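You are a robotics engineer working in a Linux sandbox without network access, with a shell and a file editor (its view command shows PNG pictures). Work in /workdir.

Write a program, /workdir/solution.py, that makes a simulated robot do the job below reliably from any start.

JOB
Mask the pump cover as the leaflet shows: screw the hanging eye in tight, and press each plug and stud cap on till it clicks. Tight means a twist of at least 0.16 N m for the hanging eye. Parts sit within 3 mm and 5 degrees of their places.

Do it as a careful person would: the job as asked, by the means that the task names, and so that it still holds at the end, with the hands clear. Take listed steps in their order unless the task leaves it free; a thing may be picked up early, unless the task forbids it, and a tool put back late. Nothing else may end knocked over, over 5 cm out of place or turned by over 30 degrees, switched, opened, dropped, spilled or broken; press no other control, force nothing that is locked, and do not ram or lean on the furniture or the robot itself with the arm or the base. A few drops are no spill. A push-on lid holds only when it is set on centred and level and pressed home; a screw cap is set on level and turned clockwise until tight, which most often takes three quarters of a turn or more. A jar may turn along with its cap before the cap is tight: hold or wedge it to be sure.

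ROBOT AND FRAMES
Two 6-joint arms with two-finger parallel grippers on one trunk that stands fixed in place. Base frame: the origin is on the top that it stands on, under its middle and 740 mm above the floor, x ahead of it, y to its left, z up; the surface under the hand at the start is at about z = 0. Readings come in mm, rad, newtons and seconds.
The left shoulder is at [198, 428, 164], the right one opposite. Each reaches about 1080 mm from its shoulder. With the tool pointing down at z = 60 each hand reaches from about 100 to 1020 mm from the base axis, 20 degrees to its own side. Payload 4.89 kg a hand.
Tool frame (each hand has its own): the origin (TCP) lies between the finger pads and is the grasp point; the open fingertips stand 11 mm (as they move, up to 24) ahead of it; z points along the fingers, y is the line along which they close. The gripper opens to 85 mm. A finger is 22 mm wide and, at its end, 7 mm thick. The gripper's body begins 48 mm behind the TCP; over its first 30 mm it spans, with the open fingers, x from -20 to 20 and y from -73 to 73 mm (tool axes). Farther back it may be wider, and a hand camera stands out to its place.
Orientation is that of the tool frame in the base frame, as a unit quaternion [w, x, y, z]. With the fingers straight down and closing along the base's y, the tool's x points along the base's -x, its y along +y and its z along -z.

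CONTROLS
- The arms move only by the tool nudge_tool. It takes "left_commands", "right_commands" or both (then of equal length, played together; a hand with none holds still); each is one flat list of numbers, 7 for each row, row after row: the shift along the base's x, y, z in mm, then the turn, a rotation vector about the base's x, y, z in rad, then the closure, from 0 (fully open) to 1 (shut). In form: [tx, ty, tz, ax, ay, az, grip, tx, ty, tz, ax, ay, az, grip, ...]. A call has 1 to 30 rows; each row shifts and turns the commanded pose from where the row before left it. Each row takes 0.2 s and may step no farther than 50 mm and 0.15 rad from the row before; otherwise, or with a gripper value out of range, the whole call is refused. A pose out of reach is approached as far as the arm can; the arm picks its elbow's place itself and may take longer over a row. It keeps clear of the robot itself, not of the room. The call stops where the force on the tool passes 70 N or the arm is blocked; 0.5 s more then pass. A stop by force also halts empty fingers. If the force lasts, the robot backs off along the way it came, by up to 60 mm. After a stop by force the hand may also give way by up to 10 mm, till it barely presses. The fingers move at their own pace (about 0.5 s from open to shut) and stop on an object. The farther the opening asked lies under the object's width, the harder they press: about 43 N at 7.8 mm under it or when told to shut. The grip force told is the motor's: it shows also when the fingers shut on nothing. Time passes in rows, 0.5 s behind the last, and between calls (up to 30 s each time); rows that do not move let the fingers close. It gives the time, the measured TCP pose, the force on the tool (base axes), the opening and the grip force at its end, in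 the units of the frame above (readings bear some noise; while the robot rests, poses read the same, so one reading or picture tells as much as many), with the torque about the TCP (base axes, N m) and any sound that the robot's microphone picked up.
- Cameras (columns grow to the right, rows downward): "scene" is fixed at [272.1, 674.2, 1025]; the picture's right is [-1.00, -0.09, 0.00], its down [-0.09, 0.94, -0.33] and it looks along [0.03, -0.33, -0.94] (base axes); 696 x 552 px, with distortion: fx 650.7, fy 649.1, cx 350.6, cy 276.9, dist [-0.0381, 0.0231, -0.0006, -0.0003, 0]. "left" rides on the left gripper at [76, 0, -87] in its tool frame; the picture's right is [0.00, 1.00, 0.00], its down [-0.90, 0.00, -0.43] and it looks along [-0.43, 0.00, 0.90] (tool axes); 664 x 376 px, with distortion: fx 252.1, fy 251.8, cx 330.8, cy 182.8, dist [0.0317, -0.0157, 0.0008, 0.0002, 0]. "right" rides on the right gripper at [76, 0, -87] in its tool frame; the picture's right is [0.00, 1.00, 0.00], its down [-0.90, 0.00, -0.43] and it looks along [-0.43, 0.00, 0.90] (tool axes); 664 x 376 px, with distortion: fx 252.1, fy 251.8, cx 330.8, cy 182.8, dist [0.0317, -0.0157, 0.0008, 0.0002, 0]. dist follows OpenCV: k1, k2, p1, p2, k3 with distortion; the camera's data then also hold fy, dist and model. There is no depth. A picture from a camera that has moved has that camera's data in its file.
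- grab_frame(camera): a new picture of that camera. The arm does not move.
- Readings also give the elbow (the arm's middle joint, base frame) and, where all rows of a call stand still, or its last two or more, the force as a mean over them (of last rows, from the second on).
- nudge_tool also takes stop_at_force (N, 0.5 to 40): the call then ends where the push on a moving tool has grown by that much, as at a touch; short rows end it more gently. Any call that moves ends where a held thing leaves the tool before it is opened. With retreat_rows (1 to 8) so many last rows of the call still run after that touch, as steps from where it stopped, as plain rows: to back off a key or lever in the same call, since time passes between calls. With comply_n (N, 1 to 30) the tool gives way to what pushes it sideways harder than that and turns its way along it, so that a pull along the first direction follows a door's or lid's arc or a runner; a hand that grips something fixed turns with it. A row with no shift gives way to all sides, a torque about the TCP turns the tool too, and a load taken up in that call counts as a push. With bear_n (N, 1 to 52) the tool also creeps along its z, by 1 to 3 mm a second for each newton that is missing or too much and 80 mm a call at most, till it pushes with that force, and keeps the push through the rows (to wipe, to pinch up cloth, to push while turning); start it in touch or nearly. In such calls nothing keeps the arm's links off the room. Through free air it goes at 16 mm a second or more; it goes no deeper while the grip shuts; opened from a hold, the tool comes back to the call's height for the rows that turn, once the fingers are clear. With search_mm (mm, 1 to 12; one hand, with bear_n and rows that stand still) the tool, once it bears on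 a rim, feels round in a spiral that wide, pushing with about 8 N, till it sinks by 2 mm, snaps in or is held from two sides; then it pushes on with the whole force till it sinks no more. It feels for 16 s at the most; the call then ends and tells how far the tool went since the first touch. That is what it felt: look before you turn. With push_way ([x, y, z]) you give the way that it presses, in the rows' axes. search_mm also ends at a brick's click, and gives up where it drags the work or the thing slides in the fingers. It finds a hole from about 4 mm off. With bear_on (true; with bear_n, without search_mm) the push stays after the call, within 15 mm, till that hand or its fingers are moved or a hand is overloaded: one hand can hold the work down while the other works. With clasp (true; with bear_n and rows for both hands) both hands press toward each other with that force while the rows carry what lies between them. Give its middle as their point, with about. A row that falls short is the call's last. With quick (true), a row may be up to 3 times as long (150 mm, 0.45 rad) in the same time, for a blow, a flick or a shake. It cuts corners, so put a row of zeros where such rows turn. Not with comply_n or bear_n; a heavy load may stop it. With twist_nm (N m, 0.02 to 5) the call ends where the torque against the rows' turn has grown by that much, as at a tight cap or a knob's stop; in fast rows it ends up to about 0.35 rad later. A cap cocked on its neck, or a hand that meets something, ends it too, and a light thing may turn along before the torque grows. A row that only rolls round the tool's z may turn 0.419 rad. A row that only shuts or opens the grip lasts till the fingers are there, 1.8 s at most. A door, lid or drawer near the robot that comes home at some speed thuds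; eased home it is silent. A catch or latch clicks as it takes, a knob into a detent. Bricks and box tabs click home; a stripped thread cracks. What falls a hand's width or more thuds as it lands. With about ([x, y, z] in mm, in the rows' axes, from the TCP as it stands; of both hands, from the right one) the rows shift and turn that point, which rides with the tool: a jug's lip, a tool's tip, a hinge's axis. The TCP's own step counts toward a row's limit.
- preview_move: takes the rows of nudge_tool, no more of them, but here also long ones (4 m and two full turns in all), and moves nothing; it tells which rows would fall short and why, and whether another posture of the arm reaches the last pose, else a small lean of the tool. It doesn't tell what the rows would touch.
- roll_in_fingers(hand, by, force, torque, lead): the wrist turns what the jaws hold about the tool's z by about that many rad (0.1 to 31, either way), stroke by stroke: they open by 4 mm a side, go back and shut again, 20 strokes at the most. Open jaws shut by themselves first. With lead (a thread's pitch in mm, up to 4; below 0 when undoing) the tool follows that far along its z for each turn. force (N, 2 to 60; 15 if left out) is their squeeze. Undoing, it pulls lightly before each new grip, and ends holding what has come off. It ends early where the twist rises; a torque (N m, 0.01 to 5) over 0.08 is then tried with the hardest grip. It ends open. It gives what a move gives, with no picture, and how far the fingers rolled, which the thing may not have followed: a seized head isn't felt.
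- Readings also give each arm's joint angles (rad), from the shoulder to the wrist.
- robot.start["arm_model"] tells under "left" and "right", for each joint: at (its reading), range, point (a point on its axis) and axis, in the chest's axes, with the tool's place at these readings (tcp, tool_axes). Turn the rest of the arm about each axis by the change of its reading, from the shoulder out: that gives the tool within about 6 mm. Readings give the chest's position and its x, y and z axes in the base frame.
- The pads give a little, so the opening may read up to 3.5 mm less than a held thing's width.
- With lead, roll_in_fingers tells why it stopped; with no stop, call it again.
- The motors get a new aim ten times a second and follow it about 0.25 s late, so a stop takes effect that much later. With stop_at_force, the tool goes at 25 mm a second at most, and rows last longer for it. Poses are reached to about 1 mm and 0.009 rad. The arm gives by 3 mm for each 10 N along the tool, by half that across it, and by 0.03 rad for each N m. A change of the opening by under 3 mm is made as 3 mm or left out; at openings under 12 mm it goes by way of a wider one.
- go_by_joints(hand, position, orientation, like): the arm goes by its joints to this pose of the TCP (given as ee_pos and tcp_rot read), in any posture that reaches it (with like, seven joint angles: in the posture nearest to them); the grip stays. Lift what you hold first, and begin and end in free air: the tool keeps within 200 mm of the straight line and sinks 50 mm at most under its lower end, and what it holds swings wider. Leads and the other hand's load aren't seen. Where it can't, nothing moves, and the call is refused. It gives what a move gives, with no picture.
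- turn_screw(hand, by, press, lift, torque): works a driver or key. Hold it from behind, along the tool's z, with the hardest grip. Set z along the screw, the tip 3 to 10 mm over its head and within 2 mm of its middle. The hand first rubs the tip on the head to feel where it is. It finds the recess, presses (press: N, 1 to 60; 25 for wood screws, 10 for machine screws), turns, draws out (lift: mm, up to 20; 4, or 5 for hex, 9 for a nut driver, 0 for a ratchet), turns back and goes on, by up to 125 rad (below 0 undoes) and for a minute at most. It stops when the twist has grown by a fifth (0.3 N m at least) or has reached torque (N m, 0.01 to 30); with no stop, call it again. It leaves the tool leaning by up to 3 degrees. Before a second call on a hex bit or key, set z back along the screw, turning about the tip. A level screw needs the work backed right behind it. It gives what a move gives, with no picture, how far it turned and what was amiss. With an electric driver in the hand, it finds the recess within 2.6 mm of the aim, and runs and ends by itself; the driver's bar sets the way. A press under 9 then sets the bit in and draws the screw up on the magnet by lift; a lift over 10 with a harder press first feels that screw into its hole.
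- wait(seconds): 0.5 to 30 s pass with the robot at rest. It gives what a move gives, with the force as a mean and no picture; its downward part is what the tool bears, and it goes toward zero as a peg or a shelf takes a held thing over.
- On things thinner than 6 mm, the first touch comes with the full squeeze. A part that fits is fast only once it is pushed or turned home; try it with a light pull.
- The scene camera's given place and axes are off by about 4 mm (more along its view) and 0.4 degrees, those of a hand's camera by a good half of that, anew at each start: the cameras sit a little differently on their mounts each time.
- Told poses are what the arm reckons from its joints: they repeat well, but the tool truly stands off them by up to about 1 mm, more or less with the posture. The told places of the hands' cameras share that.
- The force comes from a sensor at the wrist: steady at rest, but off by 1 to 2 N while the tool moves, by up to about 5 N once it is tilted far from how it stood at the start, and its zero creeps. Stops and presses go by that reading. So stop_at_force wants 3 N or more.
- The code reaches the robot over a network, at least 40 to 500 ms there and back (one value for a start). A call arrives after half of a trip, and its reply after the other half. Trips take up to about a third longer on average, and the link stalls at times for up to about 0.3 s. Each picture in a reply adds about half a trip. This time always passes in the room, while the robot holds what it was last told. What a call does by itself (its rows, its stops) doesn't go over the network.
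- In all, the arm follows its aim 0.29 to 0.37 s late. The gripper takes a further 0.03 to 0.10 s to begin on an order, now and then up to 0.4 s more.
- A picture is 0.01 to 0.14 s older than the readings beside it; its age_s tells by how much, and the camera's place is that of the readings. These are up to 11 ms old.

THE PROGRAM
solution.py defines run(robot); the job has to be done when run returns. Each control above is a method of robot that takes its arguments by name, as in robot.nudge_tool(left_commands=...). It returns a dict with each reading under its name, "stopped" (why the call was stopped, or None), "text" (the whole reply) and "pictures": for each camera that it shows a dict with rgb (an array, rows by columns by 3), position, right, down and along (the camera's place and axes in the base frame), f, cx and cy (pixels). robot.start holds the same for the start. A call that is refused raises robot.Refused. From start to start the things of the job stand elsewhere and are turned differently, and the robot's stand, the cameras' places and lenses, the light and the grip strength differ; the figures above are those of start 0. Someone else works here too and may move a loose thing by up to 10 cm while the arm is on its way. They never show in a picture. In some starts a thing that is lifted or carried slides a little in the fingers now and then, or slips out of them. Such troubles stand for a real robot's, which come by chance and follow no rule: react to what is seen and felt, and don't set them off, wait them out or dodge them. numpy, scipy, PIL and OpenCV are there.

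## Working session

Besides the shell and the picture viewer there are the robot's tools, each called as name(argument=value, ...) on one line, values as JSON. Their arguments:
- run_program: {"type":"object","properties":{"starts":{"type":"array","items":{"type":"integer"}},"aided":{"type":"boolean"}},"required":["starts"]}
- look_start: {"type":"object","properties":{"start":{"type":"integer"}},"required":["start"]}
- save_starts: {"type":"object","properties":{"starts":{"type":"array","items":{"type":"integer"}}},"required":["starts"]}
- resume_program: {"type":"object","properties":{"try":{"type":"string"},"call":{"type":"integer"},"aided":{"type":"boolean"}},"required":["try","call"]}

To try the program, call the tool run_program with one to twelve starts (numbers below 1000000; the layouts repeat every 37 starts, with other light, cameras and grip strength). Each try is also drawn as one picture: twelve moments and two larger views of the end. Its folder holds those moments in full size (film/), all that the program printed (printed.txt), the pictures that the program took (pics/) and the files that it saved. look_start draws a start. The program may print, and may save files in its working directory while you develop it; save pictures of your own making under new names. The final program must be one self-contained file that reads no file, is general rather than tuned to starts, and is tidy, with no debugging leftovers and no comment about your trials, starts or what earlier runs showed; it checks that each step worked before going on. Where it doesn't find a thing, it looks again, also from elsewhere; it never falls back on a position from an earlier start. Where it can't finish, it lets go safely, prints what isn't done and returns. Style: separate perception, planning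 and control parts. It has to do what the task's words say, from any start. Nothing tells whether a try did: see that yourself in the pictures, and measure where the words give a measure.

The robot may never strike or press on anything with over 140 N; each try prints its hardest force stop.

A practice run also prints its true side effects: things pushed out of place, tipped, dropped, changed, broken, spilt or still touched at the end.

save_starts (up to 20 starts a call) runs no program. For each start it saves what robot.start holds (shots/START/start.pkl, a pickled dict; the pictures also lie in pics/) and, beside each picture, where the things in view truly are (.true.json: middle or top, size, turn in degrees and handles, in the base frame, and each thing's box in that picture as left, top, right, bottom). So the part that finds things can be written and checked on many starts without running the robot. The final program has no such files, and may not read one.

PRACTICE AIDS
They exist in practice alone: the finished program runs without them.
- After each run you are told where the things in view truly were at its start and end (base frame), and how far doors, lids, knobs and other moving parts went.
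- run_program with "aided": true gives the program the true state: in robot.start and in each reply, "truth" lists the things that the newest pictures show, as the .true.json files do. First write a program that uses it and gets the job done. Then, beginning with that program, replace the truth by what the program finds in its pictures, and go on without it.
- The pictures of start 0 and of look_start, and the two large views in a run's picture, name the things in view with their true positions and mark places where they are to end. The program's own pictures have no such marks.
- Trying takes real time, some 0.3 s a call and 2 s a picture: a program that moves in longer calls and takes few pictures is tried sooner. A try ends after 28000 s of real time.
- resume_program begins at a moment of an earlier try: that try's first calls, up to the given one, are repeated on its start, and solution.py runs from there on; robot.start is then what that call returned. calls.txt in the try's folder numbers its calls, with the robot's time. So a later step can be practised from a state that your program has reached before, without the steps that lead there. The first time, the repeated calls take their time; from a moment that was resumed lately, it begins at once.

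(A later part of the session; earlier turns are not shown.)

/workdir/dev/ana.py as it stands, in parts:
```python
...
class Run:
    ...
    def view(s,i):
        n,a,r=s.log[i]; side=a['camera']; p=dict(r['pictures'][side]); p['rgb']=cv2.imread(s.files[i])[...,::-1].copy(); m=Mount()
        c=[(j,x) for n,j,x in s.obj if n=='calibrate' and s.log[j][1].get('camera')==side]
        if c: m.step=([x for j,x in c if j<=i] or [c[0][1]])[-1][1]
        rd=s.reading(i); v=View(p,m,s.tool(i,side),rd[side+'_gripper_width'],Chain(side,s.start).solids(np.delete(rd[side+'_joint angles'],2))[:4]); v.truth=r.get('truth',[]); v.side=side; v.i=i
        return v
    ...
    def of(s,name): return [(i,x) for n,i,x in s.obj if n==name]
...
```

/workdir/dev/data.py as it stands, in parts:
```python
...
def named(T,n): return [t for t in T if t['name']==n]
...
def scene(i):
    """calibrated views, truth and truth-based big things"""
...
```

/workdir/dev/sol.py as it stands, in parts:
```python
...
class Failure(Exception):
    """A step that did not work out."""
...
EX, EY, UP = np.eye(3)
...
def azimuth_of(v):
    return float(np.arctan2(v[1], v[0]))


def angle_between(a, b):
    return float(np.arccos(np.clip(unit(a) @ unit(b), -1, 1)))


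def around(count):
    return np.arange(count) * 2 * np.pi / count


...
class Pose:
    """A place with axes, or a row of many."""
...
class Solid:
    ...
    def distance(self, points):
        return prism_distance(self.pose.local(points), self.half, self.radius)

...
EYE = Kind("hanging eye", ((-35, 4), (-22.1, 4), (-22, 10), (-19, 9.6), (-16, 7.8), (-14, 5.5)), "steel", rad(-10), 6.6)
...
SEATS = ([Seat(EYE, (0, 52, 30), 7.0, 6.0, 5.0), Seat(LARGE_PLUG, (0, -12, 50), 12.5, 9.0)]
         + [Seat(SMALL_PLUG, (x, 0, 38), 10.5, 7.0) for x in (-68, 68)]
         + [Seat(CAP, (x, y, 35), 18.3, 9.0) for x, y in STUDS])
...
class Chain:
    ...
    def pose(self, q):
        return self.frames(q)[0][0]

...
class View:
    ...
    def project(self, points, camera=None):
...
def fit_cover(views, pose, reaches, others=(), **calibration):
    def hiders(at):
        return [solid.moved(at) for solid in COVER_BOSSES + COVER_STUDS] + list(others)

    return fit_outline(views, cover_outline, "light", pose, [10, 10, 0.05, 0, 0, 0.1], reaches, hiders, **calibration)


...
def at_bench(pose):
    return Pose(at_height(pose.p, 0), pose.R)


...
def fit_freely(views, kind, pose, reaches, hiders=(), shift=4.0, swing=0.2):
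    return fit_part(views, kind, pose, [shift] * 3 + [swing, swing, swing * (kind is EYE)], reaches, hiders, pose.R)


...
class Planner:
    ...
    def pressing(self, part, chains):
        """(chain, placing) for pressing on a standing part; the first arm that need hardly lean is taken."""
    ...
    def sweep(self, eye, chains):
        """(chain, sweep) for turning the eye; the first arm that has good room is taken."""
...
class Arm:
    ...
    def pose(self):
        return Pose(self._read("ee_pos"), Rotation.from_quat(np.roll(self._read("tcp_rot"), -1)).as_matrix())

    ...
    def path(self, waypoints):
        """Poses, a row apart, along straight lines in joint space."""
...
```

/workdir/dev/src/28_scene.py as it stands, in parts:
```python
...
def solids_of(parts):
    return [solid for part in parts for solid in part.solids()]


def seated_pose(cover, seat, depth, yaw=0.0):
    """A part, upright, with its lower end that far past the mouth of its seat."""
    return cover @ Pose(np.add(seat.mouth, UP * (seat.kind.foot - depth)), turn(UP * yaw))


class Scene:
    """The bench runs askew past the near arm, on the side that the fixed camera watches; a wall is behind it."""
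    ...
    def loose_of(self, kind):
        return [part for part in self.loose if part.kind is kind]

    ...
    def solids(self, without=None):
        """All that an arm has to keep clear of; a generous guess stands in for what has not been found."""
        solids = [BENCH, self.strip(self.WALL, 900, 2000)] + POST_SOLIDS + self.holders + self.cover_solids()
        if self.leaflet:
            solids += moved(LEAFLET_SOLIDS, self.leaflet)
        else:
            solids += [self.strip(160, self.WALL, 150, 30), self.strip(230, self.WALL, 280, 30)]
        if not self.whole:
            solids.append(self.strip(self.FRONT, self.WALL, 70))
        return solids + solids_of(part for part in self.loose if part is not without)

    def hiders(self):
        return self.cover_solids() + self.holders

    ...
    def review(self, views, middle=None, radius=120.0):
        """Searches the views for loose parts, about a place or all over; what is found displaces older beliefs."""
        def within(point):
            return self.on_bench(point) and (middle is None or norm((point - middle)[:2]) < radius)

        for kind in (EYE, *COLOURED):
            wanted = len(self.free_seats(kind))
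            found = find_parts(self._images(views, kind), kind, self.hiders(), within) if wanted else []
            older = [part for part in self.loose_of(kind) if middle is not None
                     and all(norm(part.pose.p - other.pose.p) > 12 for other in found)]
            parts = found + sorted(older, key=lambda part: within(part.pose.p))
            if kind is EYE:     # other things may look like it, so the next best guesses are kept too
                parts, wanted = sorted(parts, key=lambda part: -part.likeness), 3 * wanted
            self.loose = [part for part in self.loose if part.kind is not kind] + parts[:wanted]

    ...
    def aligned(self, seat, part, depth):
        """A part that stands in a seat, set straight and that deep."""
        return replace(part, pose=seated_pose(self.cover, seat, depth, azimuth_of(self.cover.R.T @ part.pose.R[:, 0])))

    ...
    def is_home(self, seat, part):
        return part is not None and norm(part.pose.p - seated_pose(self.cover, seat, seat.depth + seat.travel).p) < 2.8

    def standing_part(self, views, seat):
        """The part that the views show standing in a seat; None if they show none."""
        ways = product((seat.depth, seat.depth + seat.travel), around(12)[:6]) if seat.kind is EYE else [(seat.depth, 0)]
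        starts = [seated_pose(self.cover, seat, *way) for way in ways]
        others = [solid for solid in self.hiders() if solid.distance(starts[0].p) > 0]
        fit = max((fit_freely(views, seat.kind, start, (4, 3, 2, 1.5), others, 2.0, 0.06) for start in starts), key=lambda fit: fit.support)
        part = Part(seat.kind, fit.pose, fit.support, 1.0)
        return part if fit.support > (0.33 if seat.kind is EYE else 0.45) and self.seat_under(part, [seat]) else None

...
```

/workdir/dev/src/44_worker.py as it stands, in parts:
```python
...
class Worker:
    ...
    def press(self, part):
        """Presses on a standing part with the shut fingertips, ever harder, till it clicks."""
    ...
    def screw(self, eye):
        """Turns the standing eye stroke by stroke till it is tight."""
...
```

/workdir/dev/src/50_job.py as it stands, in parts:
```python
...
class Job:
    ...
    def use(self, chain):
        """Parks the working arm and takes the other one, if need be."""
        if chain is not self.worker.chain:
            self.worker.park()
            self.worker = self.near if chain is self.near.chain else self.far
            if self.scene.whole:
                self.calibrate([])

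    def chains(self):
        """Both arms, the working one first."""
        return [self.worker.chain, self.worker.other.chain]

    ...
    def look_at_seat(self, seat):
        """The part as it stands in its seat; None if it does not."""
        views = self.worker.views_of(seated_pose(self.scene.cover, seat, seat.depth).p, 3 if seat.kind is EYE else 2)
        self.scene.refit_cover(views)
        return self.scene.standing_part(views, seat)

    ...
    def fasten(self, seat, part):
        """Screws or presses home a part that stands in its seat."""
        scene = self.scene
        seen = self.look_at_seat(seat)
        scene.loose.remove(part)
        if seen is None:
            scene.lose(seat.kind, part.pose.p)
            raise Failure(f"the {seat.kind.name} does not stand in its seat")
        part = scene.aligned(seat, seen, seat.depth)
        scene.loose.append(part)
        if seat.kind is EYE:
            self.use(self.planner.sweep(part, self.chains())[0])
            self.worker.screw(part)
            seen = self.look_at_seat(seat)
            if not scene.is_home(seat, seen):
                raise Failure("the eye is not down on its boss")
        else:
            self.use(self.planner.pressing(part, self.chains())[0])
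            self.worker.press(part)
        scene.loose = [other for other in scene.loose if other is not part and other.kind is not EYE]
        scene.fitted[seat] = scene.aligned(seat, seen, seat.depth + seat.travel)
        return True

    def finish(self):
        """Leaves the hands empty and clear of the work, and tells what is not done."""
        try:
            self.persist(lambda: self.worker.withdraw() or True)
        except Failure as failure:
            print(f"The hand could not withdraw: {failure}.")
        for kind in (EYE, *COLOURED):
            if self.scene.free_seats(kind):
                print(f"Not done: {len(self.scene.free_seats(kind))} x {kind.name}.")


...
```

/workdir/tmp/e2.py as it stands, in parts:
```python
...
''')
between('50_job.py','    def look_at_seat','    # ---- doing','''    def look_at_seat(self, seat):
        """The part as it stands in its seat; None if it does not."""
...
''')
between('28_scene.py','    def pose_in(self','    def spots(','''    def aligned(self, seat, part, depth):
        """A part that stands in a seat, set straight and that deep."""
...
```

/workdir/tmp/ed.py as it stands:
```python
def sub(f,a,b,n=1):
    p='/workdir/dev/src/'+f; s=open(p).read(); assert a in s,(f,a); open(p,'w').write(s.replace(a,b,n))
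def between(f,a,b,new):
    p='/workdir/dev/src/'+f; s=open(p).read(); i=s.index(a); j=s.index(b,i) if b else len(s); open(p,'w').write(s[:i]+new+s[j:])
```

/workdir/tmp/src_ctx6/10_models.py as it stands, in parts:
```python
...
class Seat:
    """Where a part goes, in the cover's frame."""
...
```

```bash
cd /workdir && export OMP_NUM_THREADS=1 && cat > tmp/c1.py <<'E'
import sys,time; sys.path.insert(0,'/workdir/dev')
from ana import *
for s in sys.argv[1:]:
    R=Run(f'026_{s}'); cal=R.of('calibrate'); cover=at_bench(Pose(*cal[0][1][0])); sc=Scene(R.start); sc.cover=cover
    idx=sorted(R.files); seat=SEATS[0]
    def test(tag,ids):
        V=[R.view(i) for i in ids]; sc.cover=cover
        f=fit_cover(V,cover,(4,3,2,1.5,1)); 
        if f.support>.3: sc.cover=at_bench(f.pose)
        starts=[seated_pose(sc.cover,seat,*w) for w in product((seat.depth,seat.depth+seat.travel),around(12)[:6])]
        others=[so for so in sc.hiders() if so.distance(starts[0].p)>0]; t=time.time()
        fits=[fit_freely(V,EYE,st,(4,3,2,1.5),others,2.0,0.06) for st in starts]; f=max(fits,key=lambda f:f.support)
        e=[named(v.truth,'hanging eye') for v in V]; e=[x[0] for x in e if x]
        print(s,tag,f's{f.support:.2f} n{f.seen}',f.pose.p-starts[0].p,f'tilt{np.degrees(angle_between(f.pose.axis,UP)):.0f} yaw{np.degrees(azimuth_of(f.pose.R[:,0]))%180:.0f}',(e[0]['centre'][2],e[0]['yaw']%180) if e else '',f'{time.time()-t:.0f}s')
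    c0=cal[0][0]; before=[i for i in idx if i<=c0]
    test('survey',before); test('cal4',before[-4:]); test('insp',[i for i in idx if i>c0][:3])
    sp=[i for i,x in R.of('standing_part') if x[0]==EYE.name]
    for i in sorted(set(sp)): test('stand',[j for j in idx if j<=i][-3:])
E
(python3 tmp/c1.py 3 6 7 8 9 > tmp/o1.txt &  python3 tmp/c1.py 10 11 13 14 15 16 > tmp/o2.txt; wait); cat tmp/o1.txt tmp/o2.txt
```

```text
3 survey s0.30 n970 [ 1.26  1.85 -8.17] tilt7 yaw165 (8.0, 151.0) 2s
3 cal4 s0.31 n422 [ 1.45  1.41 -7.14] tilt3 yaw165 (8.0, 151.0) 1s
3 insp s0.00 n0 [0. 0. 0.] tilt0 yaw43 (8.0, 151.0) 0s
3 stand s0.51 n368 [ 0.08  0.34 -0.41] tilt2 yaw133 (50.0, 43.0) 0s
3 stand s0.52 n367 [-0.03  0.73 -5.65] tilt4 yaw142 (45.0, 52.0) 1s
6 survey s0.31 n983 [-0.88 -1.1  -8.73] tilt8 yaw43 (8.0, 122.0) 2s
6 cal4 s0.27 n453 [-0.59 -0.21 -7.79] tilt2 yaw12 (8.0, 122.0) 1s
6 insp s0.24 n264 [-0.97  0.01 -7.22] tilt2 yaw134 (8.0, 122.0) 1s
6 stand s0.58 n386 [ 0.54 -0.   -0.46] tilt1 yaw153 (50.0, 61.0) 1s
6 stand s0.62 n370 [-0.03  0.05 -5.65] tilt2 yaw163 (45.0, 73.0) 1s
7 survey s0.30 n979 [-0.51  1.22 -9.18] tilt8 yaw137 (8.0, 47.0) 2s
7 cal4 s0.26 n431 [ 1.54  0.96 -8.84] tilt5 yaw105 (8.0, 47.0) 1s
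7 insp s0.00 n0 [0. 0. 0.] tilt0 yaw45 (8.0, 47.0) 0s
7 stand s0.43 n376 [-0.26  0.16  0.47] tilt3 yaw36 (50.0, 125.0) 1s
7 stand s0.50 n444 [ 0.04 -0.15 -6.  ] tilt1 yaw44 (45.0, 134.0) 1s
8 survey s0.31 n1033 [ 2.21  0.54 -8.32] tilt10 yaw43 (8.0, 33.0) 2s
8 cal4 s0.26 n422 [-1.15  0.6  -6.62] tilt1 yaw13 (8.0, 33.0) 1s
8 insp s0.23 n321 [ 0.05 -0.62 -7.72] tilt5 yaw133 (8.0, 33.0) 1s
8 stand s0.59 n418 [-0.03 -0.06 -0.4 ] tilt1 yaw166 (50.0, 75.0) 1s
8 stand s0.54 n378 [ 0.54  0.32 -5.5 ] tilt2 yaw173 (45.0, 84.0) 1s
9 survey s0.31 n813 [-0.02 -0.51 -8.9 ] tilt5 yaw6 (8.0, 163.0) 2s
9 cal4 s0.33 n320 [-0.23  1.22 -8.45] tilt5 yaw9 (8.0, 163.0) 1s
9 insp s0.00 n0 [0. 0. 0.] tilt0 yaw64 (8.0, 163.0) 0s
9 stand s0.67 n427 [ 0.05 -0.22 -0.54] tilt0 yaw50 (50.0, 141.0) 1s
9 stand s0.50 n362 [ 0.41 -0.32 -5.25] tilt0 yaw61 (45.0, 151.0) 1s
9 stand s0.55 n354 [-0.29 -0.1  -4.81] tilt1 yaw61 (45.0, 151.0) 1s
9 stand s0.52 n413 [ 0.2  -0.41 -5.81] tilt4 yaw55 (45.0, 146.0) 1s
10 survey s0.35 n1098 [ 2.88  0.71 -8.93] tilt12 yaw47 (8.0, 13.0) 2s
10 cal4 s0.27 n430 [-1.58  0.58 -6.21] tilt3 yaw109 (8.0, 13.0) 1s
10 insp s0.24 n99 [-1.18  0.78 -7.12] tilt1 yaw75 (8.0, 13.0) 1s
10 stand s0.58 n391 [ 0.37  0.07 -1.  ] tilt1 yaw157 (50.0, 65.0) 1s
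10 stand s0.53 n443 [ 0.16  0.66 -6.06] tilt1 yaw163 (45.0, 73.0) 1s
11 survey s0.30 n998 [ 0.85  0.47 -7.74] tilt5 yaw112 (8.0, 109.0) 2s
11 cal4 s0.28 n379 [-1.16  0.71 -8.43] tilt2 yaw80 (8.0, 109.0) 1s
11 insp s0.54 n28 [ 0.95 -0.26 -6.72] tilt1 yaw80 (8.0, 109.0) 0s
11 stand s0.62 n367 [ 0.24  0.21 -0.85] tilt1 yaw109 (50.0, 19.0) 1s
11 stand s0.58 n327 [-0.43  0.28 -5.56] tilt4 yaw119 (45.0, 31.0) 1s
11 stand s0.64 n363 [-0.15 -0.31 -4.25] tilt1 yaw121 (45.0, 31.0) 1s
11 stand s0.55 n401 [-0.05  0.06 -4.69] tilt1 yaw115 (45.0, 26.0) 1s
13 survey s0.33 n1002 [-0.86  0.91 -8.8 ] tilt8 yaw135 (8.0, 118.0) 2s
13 cal4 s0.28 n388 [ 0.56  0.3  -8.41] tilt5 yaw17 (8.0, 118.0) 1s
13 insp s0.21 n245 [-0.32  1.5  -4.02] tilt5 yaw71 (8.0, 118.0) 1s
13 stand s0.48 n381 [ 0.07  0.3  -0.43] tilt3 yaw13 (50.0, 105.0) 1s
14 survey s0.25 n990 [ 1.24  0.57 -7.71] tilt5 yaw99 (8.0, 99.0) 2s
14 cal4 s0.26 n531 [ 1.67 -0.65 -5.37] tilt3 yaw4 (8.0, 99.0) 1s
14 insp s0.00 n0 [0. 0. 0.] tilt0 yaw127 (8.0, 99.0) 0s
14 stand s0.62 n351 [ 0.05  0.14 -0.11] tilt0 yaw38 (50.0, 128.0) 1s
14 stand s0.57 n407 [-0.32 -0.44 -5.6 ] tilt1 yaw48 (45.0, 140.0) 1s
15 survey s0.28 n1021 [-0.4  -1.1  -8.38] tilt7 yaw167 (8.0, 137.0) 2s
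15 cal4 s0.27 n426 [-0.25  0.63 -8.32] tilt4 yaw19 (8.0, 137.0) 1s
15 insp s0.37 n59 [ 0.57  0.72 -6.97] tilt2 yaw135 (8.0, 137.0) 0s
15 stand s0.49 n324 [-0.82 -0.4  -0.91] tilt3 yaw173 (50.0, 86.0) 0s
15 stand s0.47 n413 [ 0.81  0.1  -4.56] tilt4 yaw172 (45.0, 84.0) 1s
16 survey s0.33 n980 [ 0.02  0.28 -8.01] tilt3 yaw103 (8.0, 150.0) 2s
16 cal4 s0.35 n338 [-0.82 -0.   -7.93] tilt5 yaw99 (8.0, 150.0) 1s
16 insp s0.00 n0 [0. 0. 0.] tilt0 yaw41 (8.0, 150.0) 0s
16 stand s0.61 n323 [ 0.3  -0.59 -1.51] tilt0 yaw26 (50.0, 116.0) 1s
16 stand s0.55 n388 [ 0.1  -0.47 -6.45] tilt1 yaw33 (45.0, 124.0) 1s
```

```bash
cd /workdir && export OMP_NUM_THREADS=1 && cat > tmp/c2.py <<'E'
import sys,time; sys.path.insert(0,'/workdir/dev')
from ana import *
ims=[]
for s in (7,13,16):
    R=Run(f'026_{s}'); idx=sorted(R.files); i=[i for i,x in R.of('standing_part') if x[0]==EYE.name][0]
    cover=at_bench(Pose(*R.of('calibrate')[0][1][0]))
    for j in [j for j in idx if j<=i][-3:]:
        v=R.view(j); c=v.project(seated_pose(cover,SEATS[0],7).p[None])[0].astype(int); im=cv2.imread(R.files[j]); im=cv2.copyMakeBorder(im,100,100,100,100,0)
        ims.append(cv2.resize(im[c[1]+20:c[1]+180,c[0]:c[0]+200],None,fx=2,fy=2,interpolation=cv2.INTER_CUBIC))
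cv2.imwrite('tmp/a.png',np.vstack([np.hstack(ims[k:k+3]) for k in (0,3,6)]))
E
python3 tmp/c2.py; cat dev/src/22_search.py | head -120
```

```text
# ======================================================================================
# Perception: searching for a thing by its pattern of light and shade
# ======================================================================================

@dataclass(frozen=True, eq=False)
class Pattern:
    """Pairs of points on a thing: in the given shade the first of a pair stands out against the second."""
    shade: str
    pairs: np.ndarray
    second_weight: float = 1.0


def circle_pairs(x, y, z, radius, gap, count):
    """Pairs across a level circle, from inside to outside; the other way with a gap below zero."""
    return np.array([x, y, z]) + heading(around(count))[:, None] * np.array([[radius - gap], [radius + gap]])


def line_pairs(start, end, across, count):
    return np.linspace(start, end, count)[:, None] + np.array([np.negative(across), across])


def plate_pairs(length, width, height, gap, corner=6):
    """Pairs across the edge of a level rectangle."""
    sides = [line_pairs((corner - length, s * width, height), (length - corner, s * width, height), EY * s * gap, 7) for s in (-1, 1)]
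    sides += [line_pairs((s * length, corner - width, height), (s * length, width - corner, height), EX * s * gap, 7) for s in (-1, 1)]
    return np.concatenate(sides)


def cover_pattern(gap):
    rims = [circle_pairs(x, y, z, r, min(gap, r - 1) * (-1 if (x, y, z, r) in COVER_BORES else 1), 12 if r > 15 else 6)
            for x, y, z, r in COVER_CIRCLES]
    return Pattern("light", np.concatenate(rims + [plate_pairs(*COVER_PLATE, gap * 1.5, 20)]))


def leaflet_pattern(gap):
    slope, width = unit(SHEET_RISE), EX * SHEET_HALF_WIDTH
    foot = line_pairs(-0.97 * width, 0.97 * width, -slope * gap, 24)
    sides = [line_pairs(s * width + 10 * slope, s * width + 190 * slope, EX * s * gap, 10) for s in (-1, 1)]
    return Pattern("paper", np.concatenate([foot, *sides]))


def block_pattern(gap):
    holes = [circle_pairs(x, y, BLOCK[2], (r + gap) * 0.75, -(r + gap) * 0.5, 4) for x, y, r in BLOCK_HOLES]
    return Pattern("light", np.concatenate([plate_pairs(*BLOCK, gap), *holes]))


def board_pattern(gap):
    return Pattern("light", plate_pairs(*BOARD, gap))


def ring_pattern():
    spokes = heading(around(12))[:, [2, 0, 1]]
    return Pattern(EYE.colour, np.array([(RING_RADIUS * s, (RING_RADIUS + gap) * s) for s in spokes for gap in (-8, 8)]), 0.7)


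def part_pattern(kind, gap=2.2):
    if kind is EYE:
        spokes = heading(around(14))[:, [2, 0, 1]]
        ring = [(RING_RADIUS * s, RING_RADIUS * s + 6.5 * way) for s in spokes for way in (s, -s, EX, -EX)
                if s[2] > -0.85 or way @ s <= 0]
        shank = [(h * UP + r * s, h * UP + (r + 7) * s) for h, r in ((-19, 6), (-20, 6), (-30, 0.5)) for s in heading(around(6))]
        return Pattern(kind.colour, np.array(ring + shank), 0.8)
    heights = np.linspace(gap - kind.foot, kind.top - gap, 4)
    sides = [circle_pairs(0, 0, h, kind.radius_at(h), gap, 8) for h in heights]
    ends = [circle_pairs(0, 0, h, kind.radius_at(h) * 0.6, 0, 5) + np.sign(h) * gap * np.array([-UP, UP])
            for h in (-kind.foot, kind.top)]
    return Pattern(kind.colour, np.concatenate(sides + ends), 0.5)


def match(images, pattern, places, axes):
    """How well the pattern shows at each of many poses, from -1 to 1; images maps views to their shade."""
    scores = []
    for first in range(0, len(places), 1000):
        turned = pattern.pairs.reshape(-1, 3) @ np.swapaxes(axes[first:first + 1000], 1, 2)
        points = (places[first:first + 1000, None] + turned).astype(np.float32)
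        total, seen = 0, 0
        for view, image in images.items():
            values = view.sample(image, view.project(points))
            contrast = np.tanh(values[:, 0::2] - pattern.second_weight * values[:, 1::2])
            total, seen = total + np.nansum(contrast, 1), seen + np.isfinite(contrast).sum(1)
        scores.append(total / np.maximum(seen, len(pattern.pairs) * (0.3 + 0.3 * len(images))))
    return np.concatenate(scores)


def best_matches(images, pattern, places, axes, count=1, apart=0.0):
    """The best poses among all the places, each taken with all the axes; no two of them alike."""
    places, axes = np.repeat(places, len(axes), 0), np.tile(axes, (len(places), 1, 1))
    scores, found = match(images, pattern, places, axes), []
    while len(found) < count and np.isfinite(scores).any():
        best = scores.argmax()
        found.append(Pose(places[best], axes[best]))
        scores[norm(places - places[best], axis=1) + 20 * norm(axes - axes[best], axis=(1, 2)) <= apart] = -np.inf
    return found


def climb(images, pattern, pose, spread, rounds=6):
    """Improves a pose by ever smaller random steps (shift, turn along the base's axes); gives (score, pose)."""
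    rng, score = np.random.default_rng(0), -1.0
    for scale in np.geomspace(1, 0.12, rounds):
        steps = rng.normal(0, scale, (40 * np.count_nonzero(spread), 6)) * spread
        steps[0] = 0
        places, axes = pose.p + steps[:, :3], turn(steps[:, 3:]) @ pose.R
        scores = match(images, pattern, places, axes)
        score, pose = float(scores.max()), Pose(places[scores.argmax()], axes[scores.argmax()])
    return score, pose


def level_spread(shift, yaw):
    return np.array([shift, shift, 0, 0, 0, yaw], float)


def grid(middle, radius, step):
    ticks = np.arange(-(radius // step), radius // step + 1) * step
    offsets = np.stack([*np.meshgrid(ticks, ticks), np.zeros((len(ticks),) * 2)], -1).reshape(-1, 3)
    return middle + offsets[norm(offsets, axis=1) <= radius]


def yaws(angles):
    return turn(np.multiply.outer(angles, UP))
```

View /workdir/tmp/a.png

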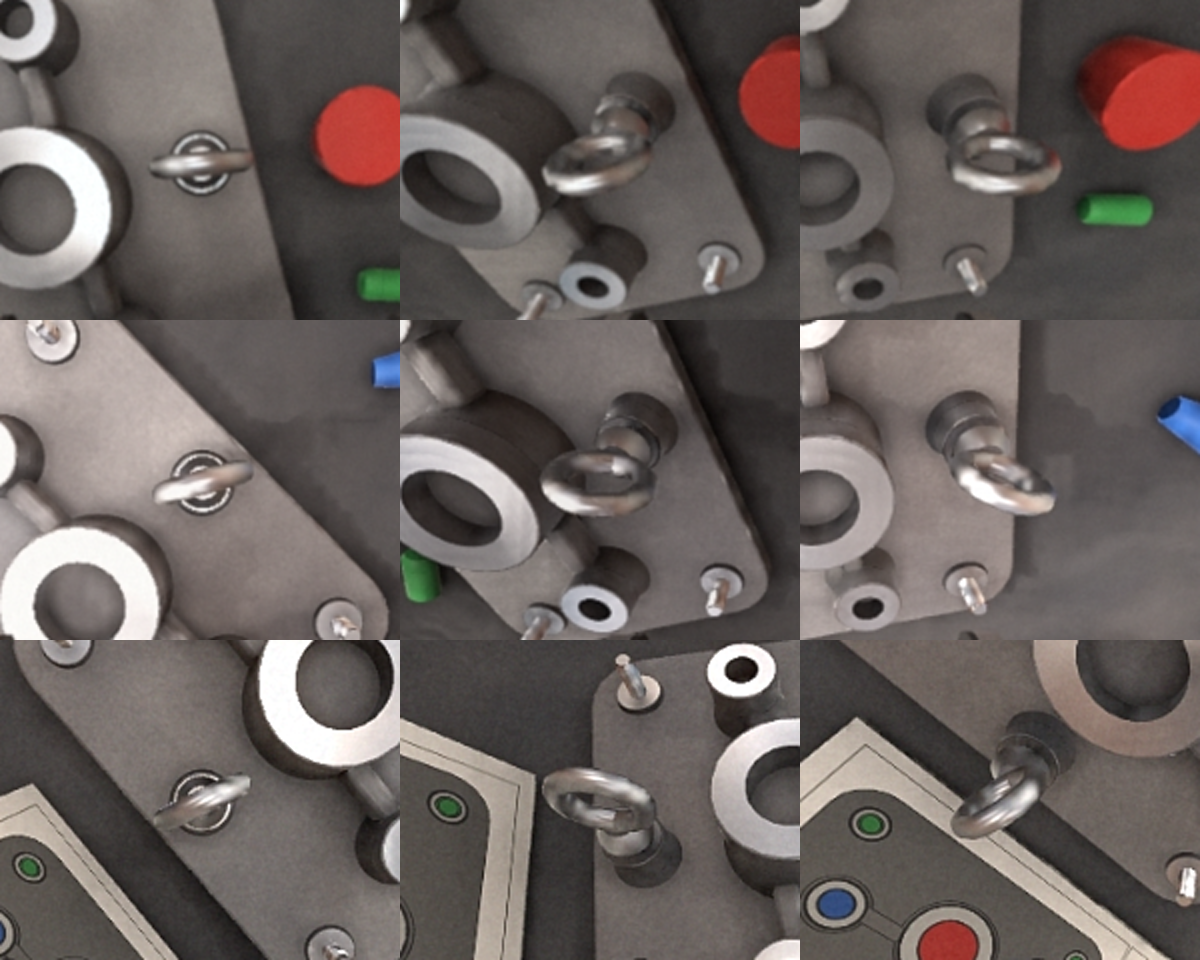

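```bash
cd /workdir && export OMP_NUM_THREADS=1 && cat > tmp/e3.py <<'E'
import sys; sys.path.insert(0,'/workdir/tmp')
from ed import *
sub('28_scene.py','(0.33 if seat.kind is EYE else 0.45)','(0.28 if seat.kind is EYE else 0.45)')
sub('28_scene.py','''            older = [part for part in self.loose_of(kind) if middle''','''            if kind is EYE and wanted and middle is not None and norm(self.cover(EYE_SEAT.mouth) - middle) < 80:
                found += [part for part in [self.standing_part(views, EYE_SEAT)] if part and part.support > 0.38]
            older = [part for part in self.loose_of(kind) if middle''')
sub('50_job.py','''        scene.loose.append(part)
        if seat.kind is EYE:
            self.use(self.planner.sweep''','''        if seat.kind is EYE:
            part = replace(part, support=0.0)   # so that it is looked for anew if the screwing fails
        scene.loose.append(part)
        if seat.kind is EYE:
            self.use(self.planner.sweep''')
E
python3 tmp/e3.py; sed -n 1,110p dev/src/10_models.py
```

```text
# ======================================================================================
# Shapes of the things and of the robot
# ======================================================================================

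@dataclass(frozen=True)
class Kind:
    """A sort of part. Its z axis points up when it is fitted; its origin is its (ring's) middle."""
    name: str
    profile: tuple      # (height, radius) from the lower end up
    colour: str
    rest_slope: float = 0.0     # of its axis, as it lies on its side
    rest_height: float = 0.0    # of its origin, as it lies on its side

    @property
    def foot(self):
        return -self.profile[0][0]

    @property
    def top(self):
        return RING_RADIUS + RING_TUBE if self is EYE else self.profile[-1][0]

    @property
    def girth(self):
        return 2 * (self.top if self is EYE else max(radius for _, radius in self.profile))

    def radius_at(self, height):
        return float(np.interp(height, *np.transpose(self.profile)))


RING_RADIUS, RING_TUBE = 14.0, 3.9      # the eye's ring lies in its own y-z plane
THREAD_PITCH = 1.25
EYE = Kind("hanging eye", ((-35, 4), (-22.1, 4), (-22, 10), (-19, 9.6), (-16, 7.8), (-14, 5.5)), "steel", rad(-10), 6.6)
LARGE_PLUG = Kind("large plug", ((-16.5, 14.3), (15.5, 19.0), (16.5, 18.2)), "red", rad(8), 16.5)
SMALL_PLUG = Kind("small plug", ((-15.4, 5.45), (14.4, 9.55), (15.4, 8.75)), "blue", rad(7.6), 7.4)
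CAP = Kind("stud cap", ((-14.25, 6.85), (11.0, 6.85), (14.25, 4.85)), "green", 0.0, 7.0)
CAP_SEAM = 6.5      # the height of a thin dark line round the cap
COLOURED = (LARGE_PLUG, SMALL_PLUG, CAP)


@dataclass(frozen=True)
class Seat:
    """Where a part goes, in the cover's frame."""
    kind: Kind
    mouth: tuple    # the middle of the bore's rim or of the stud's tip
    depth: float    # how far past the mouth the part's lower end comes by its own weight
    entry: float    # how far the hand leads it in
    travel: float = 1.0     # from where it comes by its weight to home


STUDS = [(x, y) for x in (-86, 86) for y in (-51, 51)]
SEATS = ([Seat(EYE, (0, 52, 30), 7.0, 6.0, 5.0), Seat(LARGE_PLUG, (0, -12, 50), 12.5, 9.0)]
         + [Seat(SMALL_PLUG, (x, 0, 38), 10.5, 7.0) for x in (-68, 68)]
         + [Seat(CAP, (x, y, 35), 18.3, 9.0) for x, y in STUDS])

# The cover's machined edges as (x, y, z, radius), and its plate as (half length, half width, height).
COVER_CIRCLES = ([(0, -12, 50, r) for r in (16.4, 29.4)] + [(0, 52, 30, r) for r in (3.3, 11.5)]
                 + [(x, 0, 38, r) for x in (-68, 68) for r in (6.8, 15.0)] + [(x, y, 15, 10.1) for x, y in STUDS])
COVER_BORES = COVER_CIRCLES[0:8:2]
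COVER_PLATE = (109.5, 74.5, 11.5)
COVER_BOSSES = [pillar(0, -12, 50, 29), pillar(0, 52, 30, 11), pillar(-68, 0, 38, 14.5), pillar(68, 0, 38, 14.5)]
COVER_STUDS = [pillar(x, y, 35, 4) for x, y in STUDS]
COVER_SOLIDS = ([box((-110, 110), (-75, 75), (0, 12), 16), box((-68, 68), (-5, 5), (0, 26))]
                + COVER_BOSSES + COVER_STUDS + [pillar(x, y, 15, 10) for x, y in STUDS])

# The leaflet's sheet leans back toward its own +y; its origin is the middle of its foot.
SHEET_HALF_WIDTH, SHEET_RISE = 210.0, np.array([0, 134.0, 265.0])
LEAFLET_SOLIDS = [Solid(Pose(SHEET_RISE / 2, axes_from(SHEET_RISE)), (1, SHEET_HALF_WIDTH, norm(SHEET_RISE) / 2), 6),
                  box((-200, 200), (70, 195), (0, 130)), box((-200, 200), (20, 195), (0, 30))]

# The wooden holders as (half length, half width, height), with their holes or pegs as (x, y, radius).
BLOCK, BLOCK_HOLES = (65.0, 62.5, 21.0), [(-35, -25, 16.5), (-35, 35, 4.5), (30, -30, 7.5), (30, 30, 7.5)]
BOARD, BOARD_PEGS = (60.0, 60.0, 12.0), [(x, y, 3) for x in (-30, 30) for y in (-30, 30)]
BLOCK_SOLIDS = [box((-BLOCK[0], BLOCK[0]), (-BLOCK[1], BLOCK[1]), (0, BLOCK[2]))]
BOARD_SOLIDS = ([box((-BOARD[0], BOARD[0]), (-BOARD[1], BOARD[1]), (0, BOARD[2]))]
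                + [pillar(x, y, 21, r) for x, y, r in BOARD_PEGS])

BENCH = box((-3000, 3000), (-3000, 3000), (-100, 0))
POST_SOLIDS = ([pillar(0, 0, 50, 53), box((-105, 62), (-45, 45), (45, 105), 25), rod((-15, 0, 60), (-55, 0, 300), 28)]
               + shunned([rod((-55, 0, 300), (-170, 0, 1000), 28)], 33))

FULL_OPENING = 85.3
PAD_HALF_WIDTH = 11.0
CAMERA_IN_TOOL = Pose(np.array([76.0, 0, -87.0]), axes_from((-0.4305, 0, 0.9026), (-0.9026, 0, -0.4305)))
CAMERA_SLANT = rad(25.5)


def tip_reach(opening):
    """How far the fingertips stand ahead of the TCP; they swing on links of 57 mm."""
    return 24.3 - 57.15 * (1 - np.sqrt(1 - (opening / 114.3 - 0.094) ** 2))


@lru_cache(maxsize=None)
def finger_solids(opening):
    """What the fingers hide from the hand's camera, in the tool frame."""
    tip, solids = tip_reach(opening), []
    for side in (-1, 1):
        inner = side * opening / 2
        solids += [box((-11, 11), (inner, inner + side * 7.5), (tip - 38, tip)),
                   box((-8, 8), (inner + side * 7, inner + side * 14), (tip - 38, tip - 1)),
                   box((-15, 15), (inner + side, inner + side * 27), (tip - 54, tip - 32))]
        for root, thick in ((14, 11), (58 + opening / 9, 11)):
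            link = rod((0, inner + side * (10 if root < 20 else 22), tip - 42), (0, side * root, -66), thick)
            solids.append(replace(link, half=(0, 9, link.half[2])))
    return solids + [box((-20, 20), (-42, 42), (-70, -52))]


@lru_cache(maxsize=None)
def hand_balls(opening):
    """The hand as balls (x, y, z, radius) in the tool frame: tight at the pads, generous farther back."""
    tip, balls = tip_reach(opening), []
```

```bash
cd /workdir && export OMP_NUM_THREADS=1 && cat > tmp/e4.py <<'E'
import sys; sys.path.insert(0,'/workdir/tmp')
from ed import *
sub('10_models.py','''SEATS = ([Seat(EYE, (0, 52, 30), 7.0, 6.0, 5.0), Seat''','''EYE_SEAT = Seat(EYE, (0, 52, 30), 7.0, 6.0, 5.0)
SEATS = ([EYE_SEAT, Seat''')
between('50_job.py','        part = scene.aligned(seat, seen, seat.depth)\n','    def finish','''        part = scene.aligned(seat, seen, seat.depth)
        if seat is EYE_SEAT:
            scene.loose.append(replace(part, support=0.0))      # to be looked for anew if the screwing fails
            self.use(self.planner.sweep(part, self.chains())[0])
            self.worker.screw(part)
            seen = self.look_at_seat(seat)
            if not scene.is_home(seat, seen):
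                raise Failure("the eye is not down on its boss")
        else:
            scene.loose.append(part)
            self.use(self.planner.pressing(part, self.chains())[0])
            self.worker.press(part)
        scene.loose = [other for other in scene.loose if other is not part and other.kind is not EYE]
        scene.fitted[seat] = scene.aligned(seat, seen, seat.depth + seat.travel)
        return True

''')
sub('28_scene.py','solids_of(part for part in self.loose if part is not without)','solids_of(part for part in self.loose if without is None or part.pose is not without.pose)')
E
python3 tmp/e4.py; python3 dev/build.py x_record.py; python3 -c "import solution"
```

```text
(no output)
```

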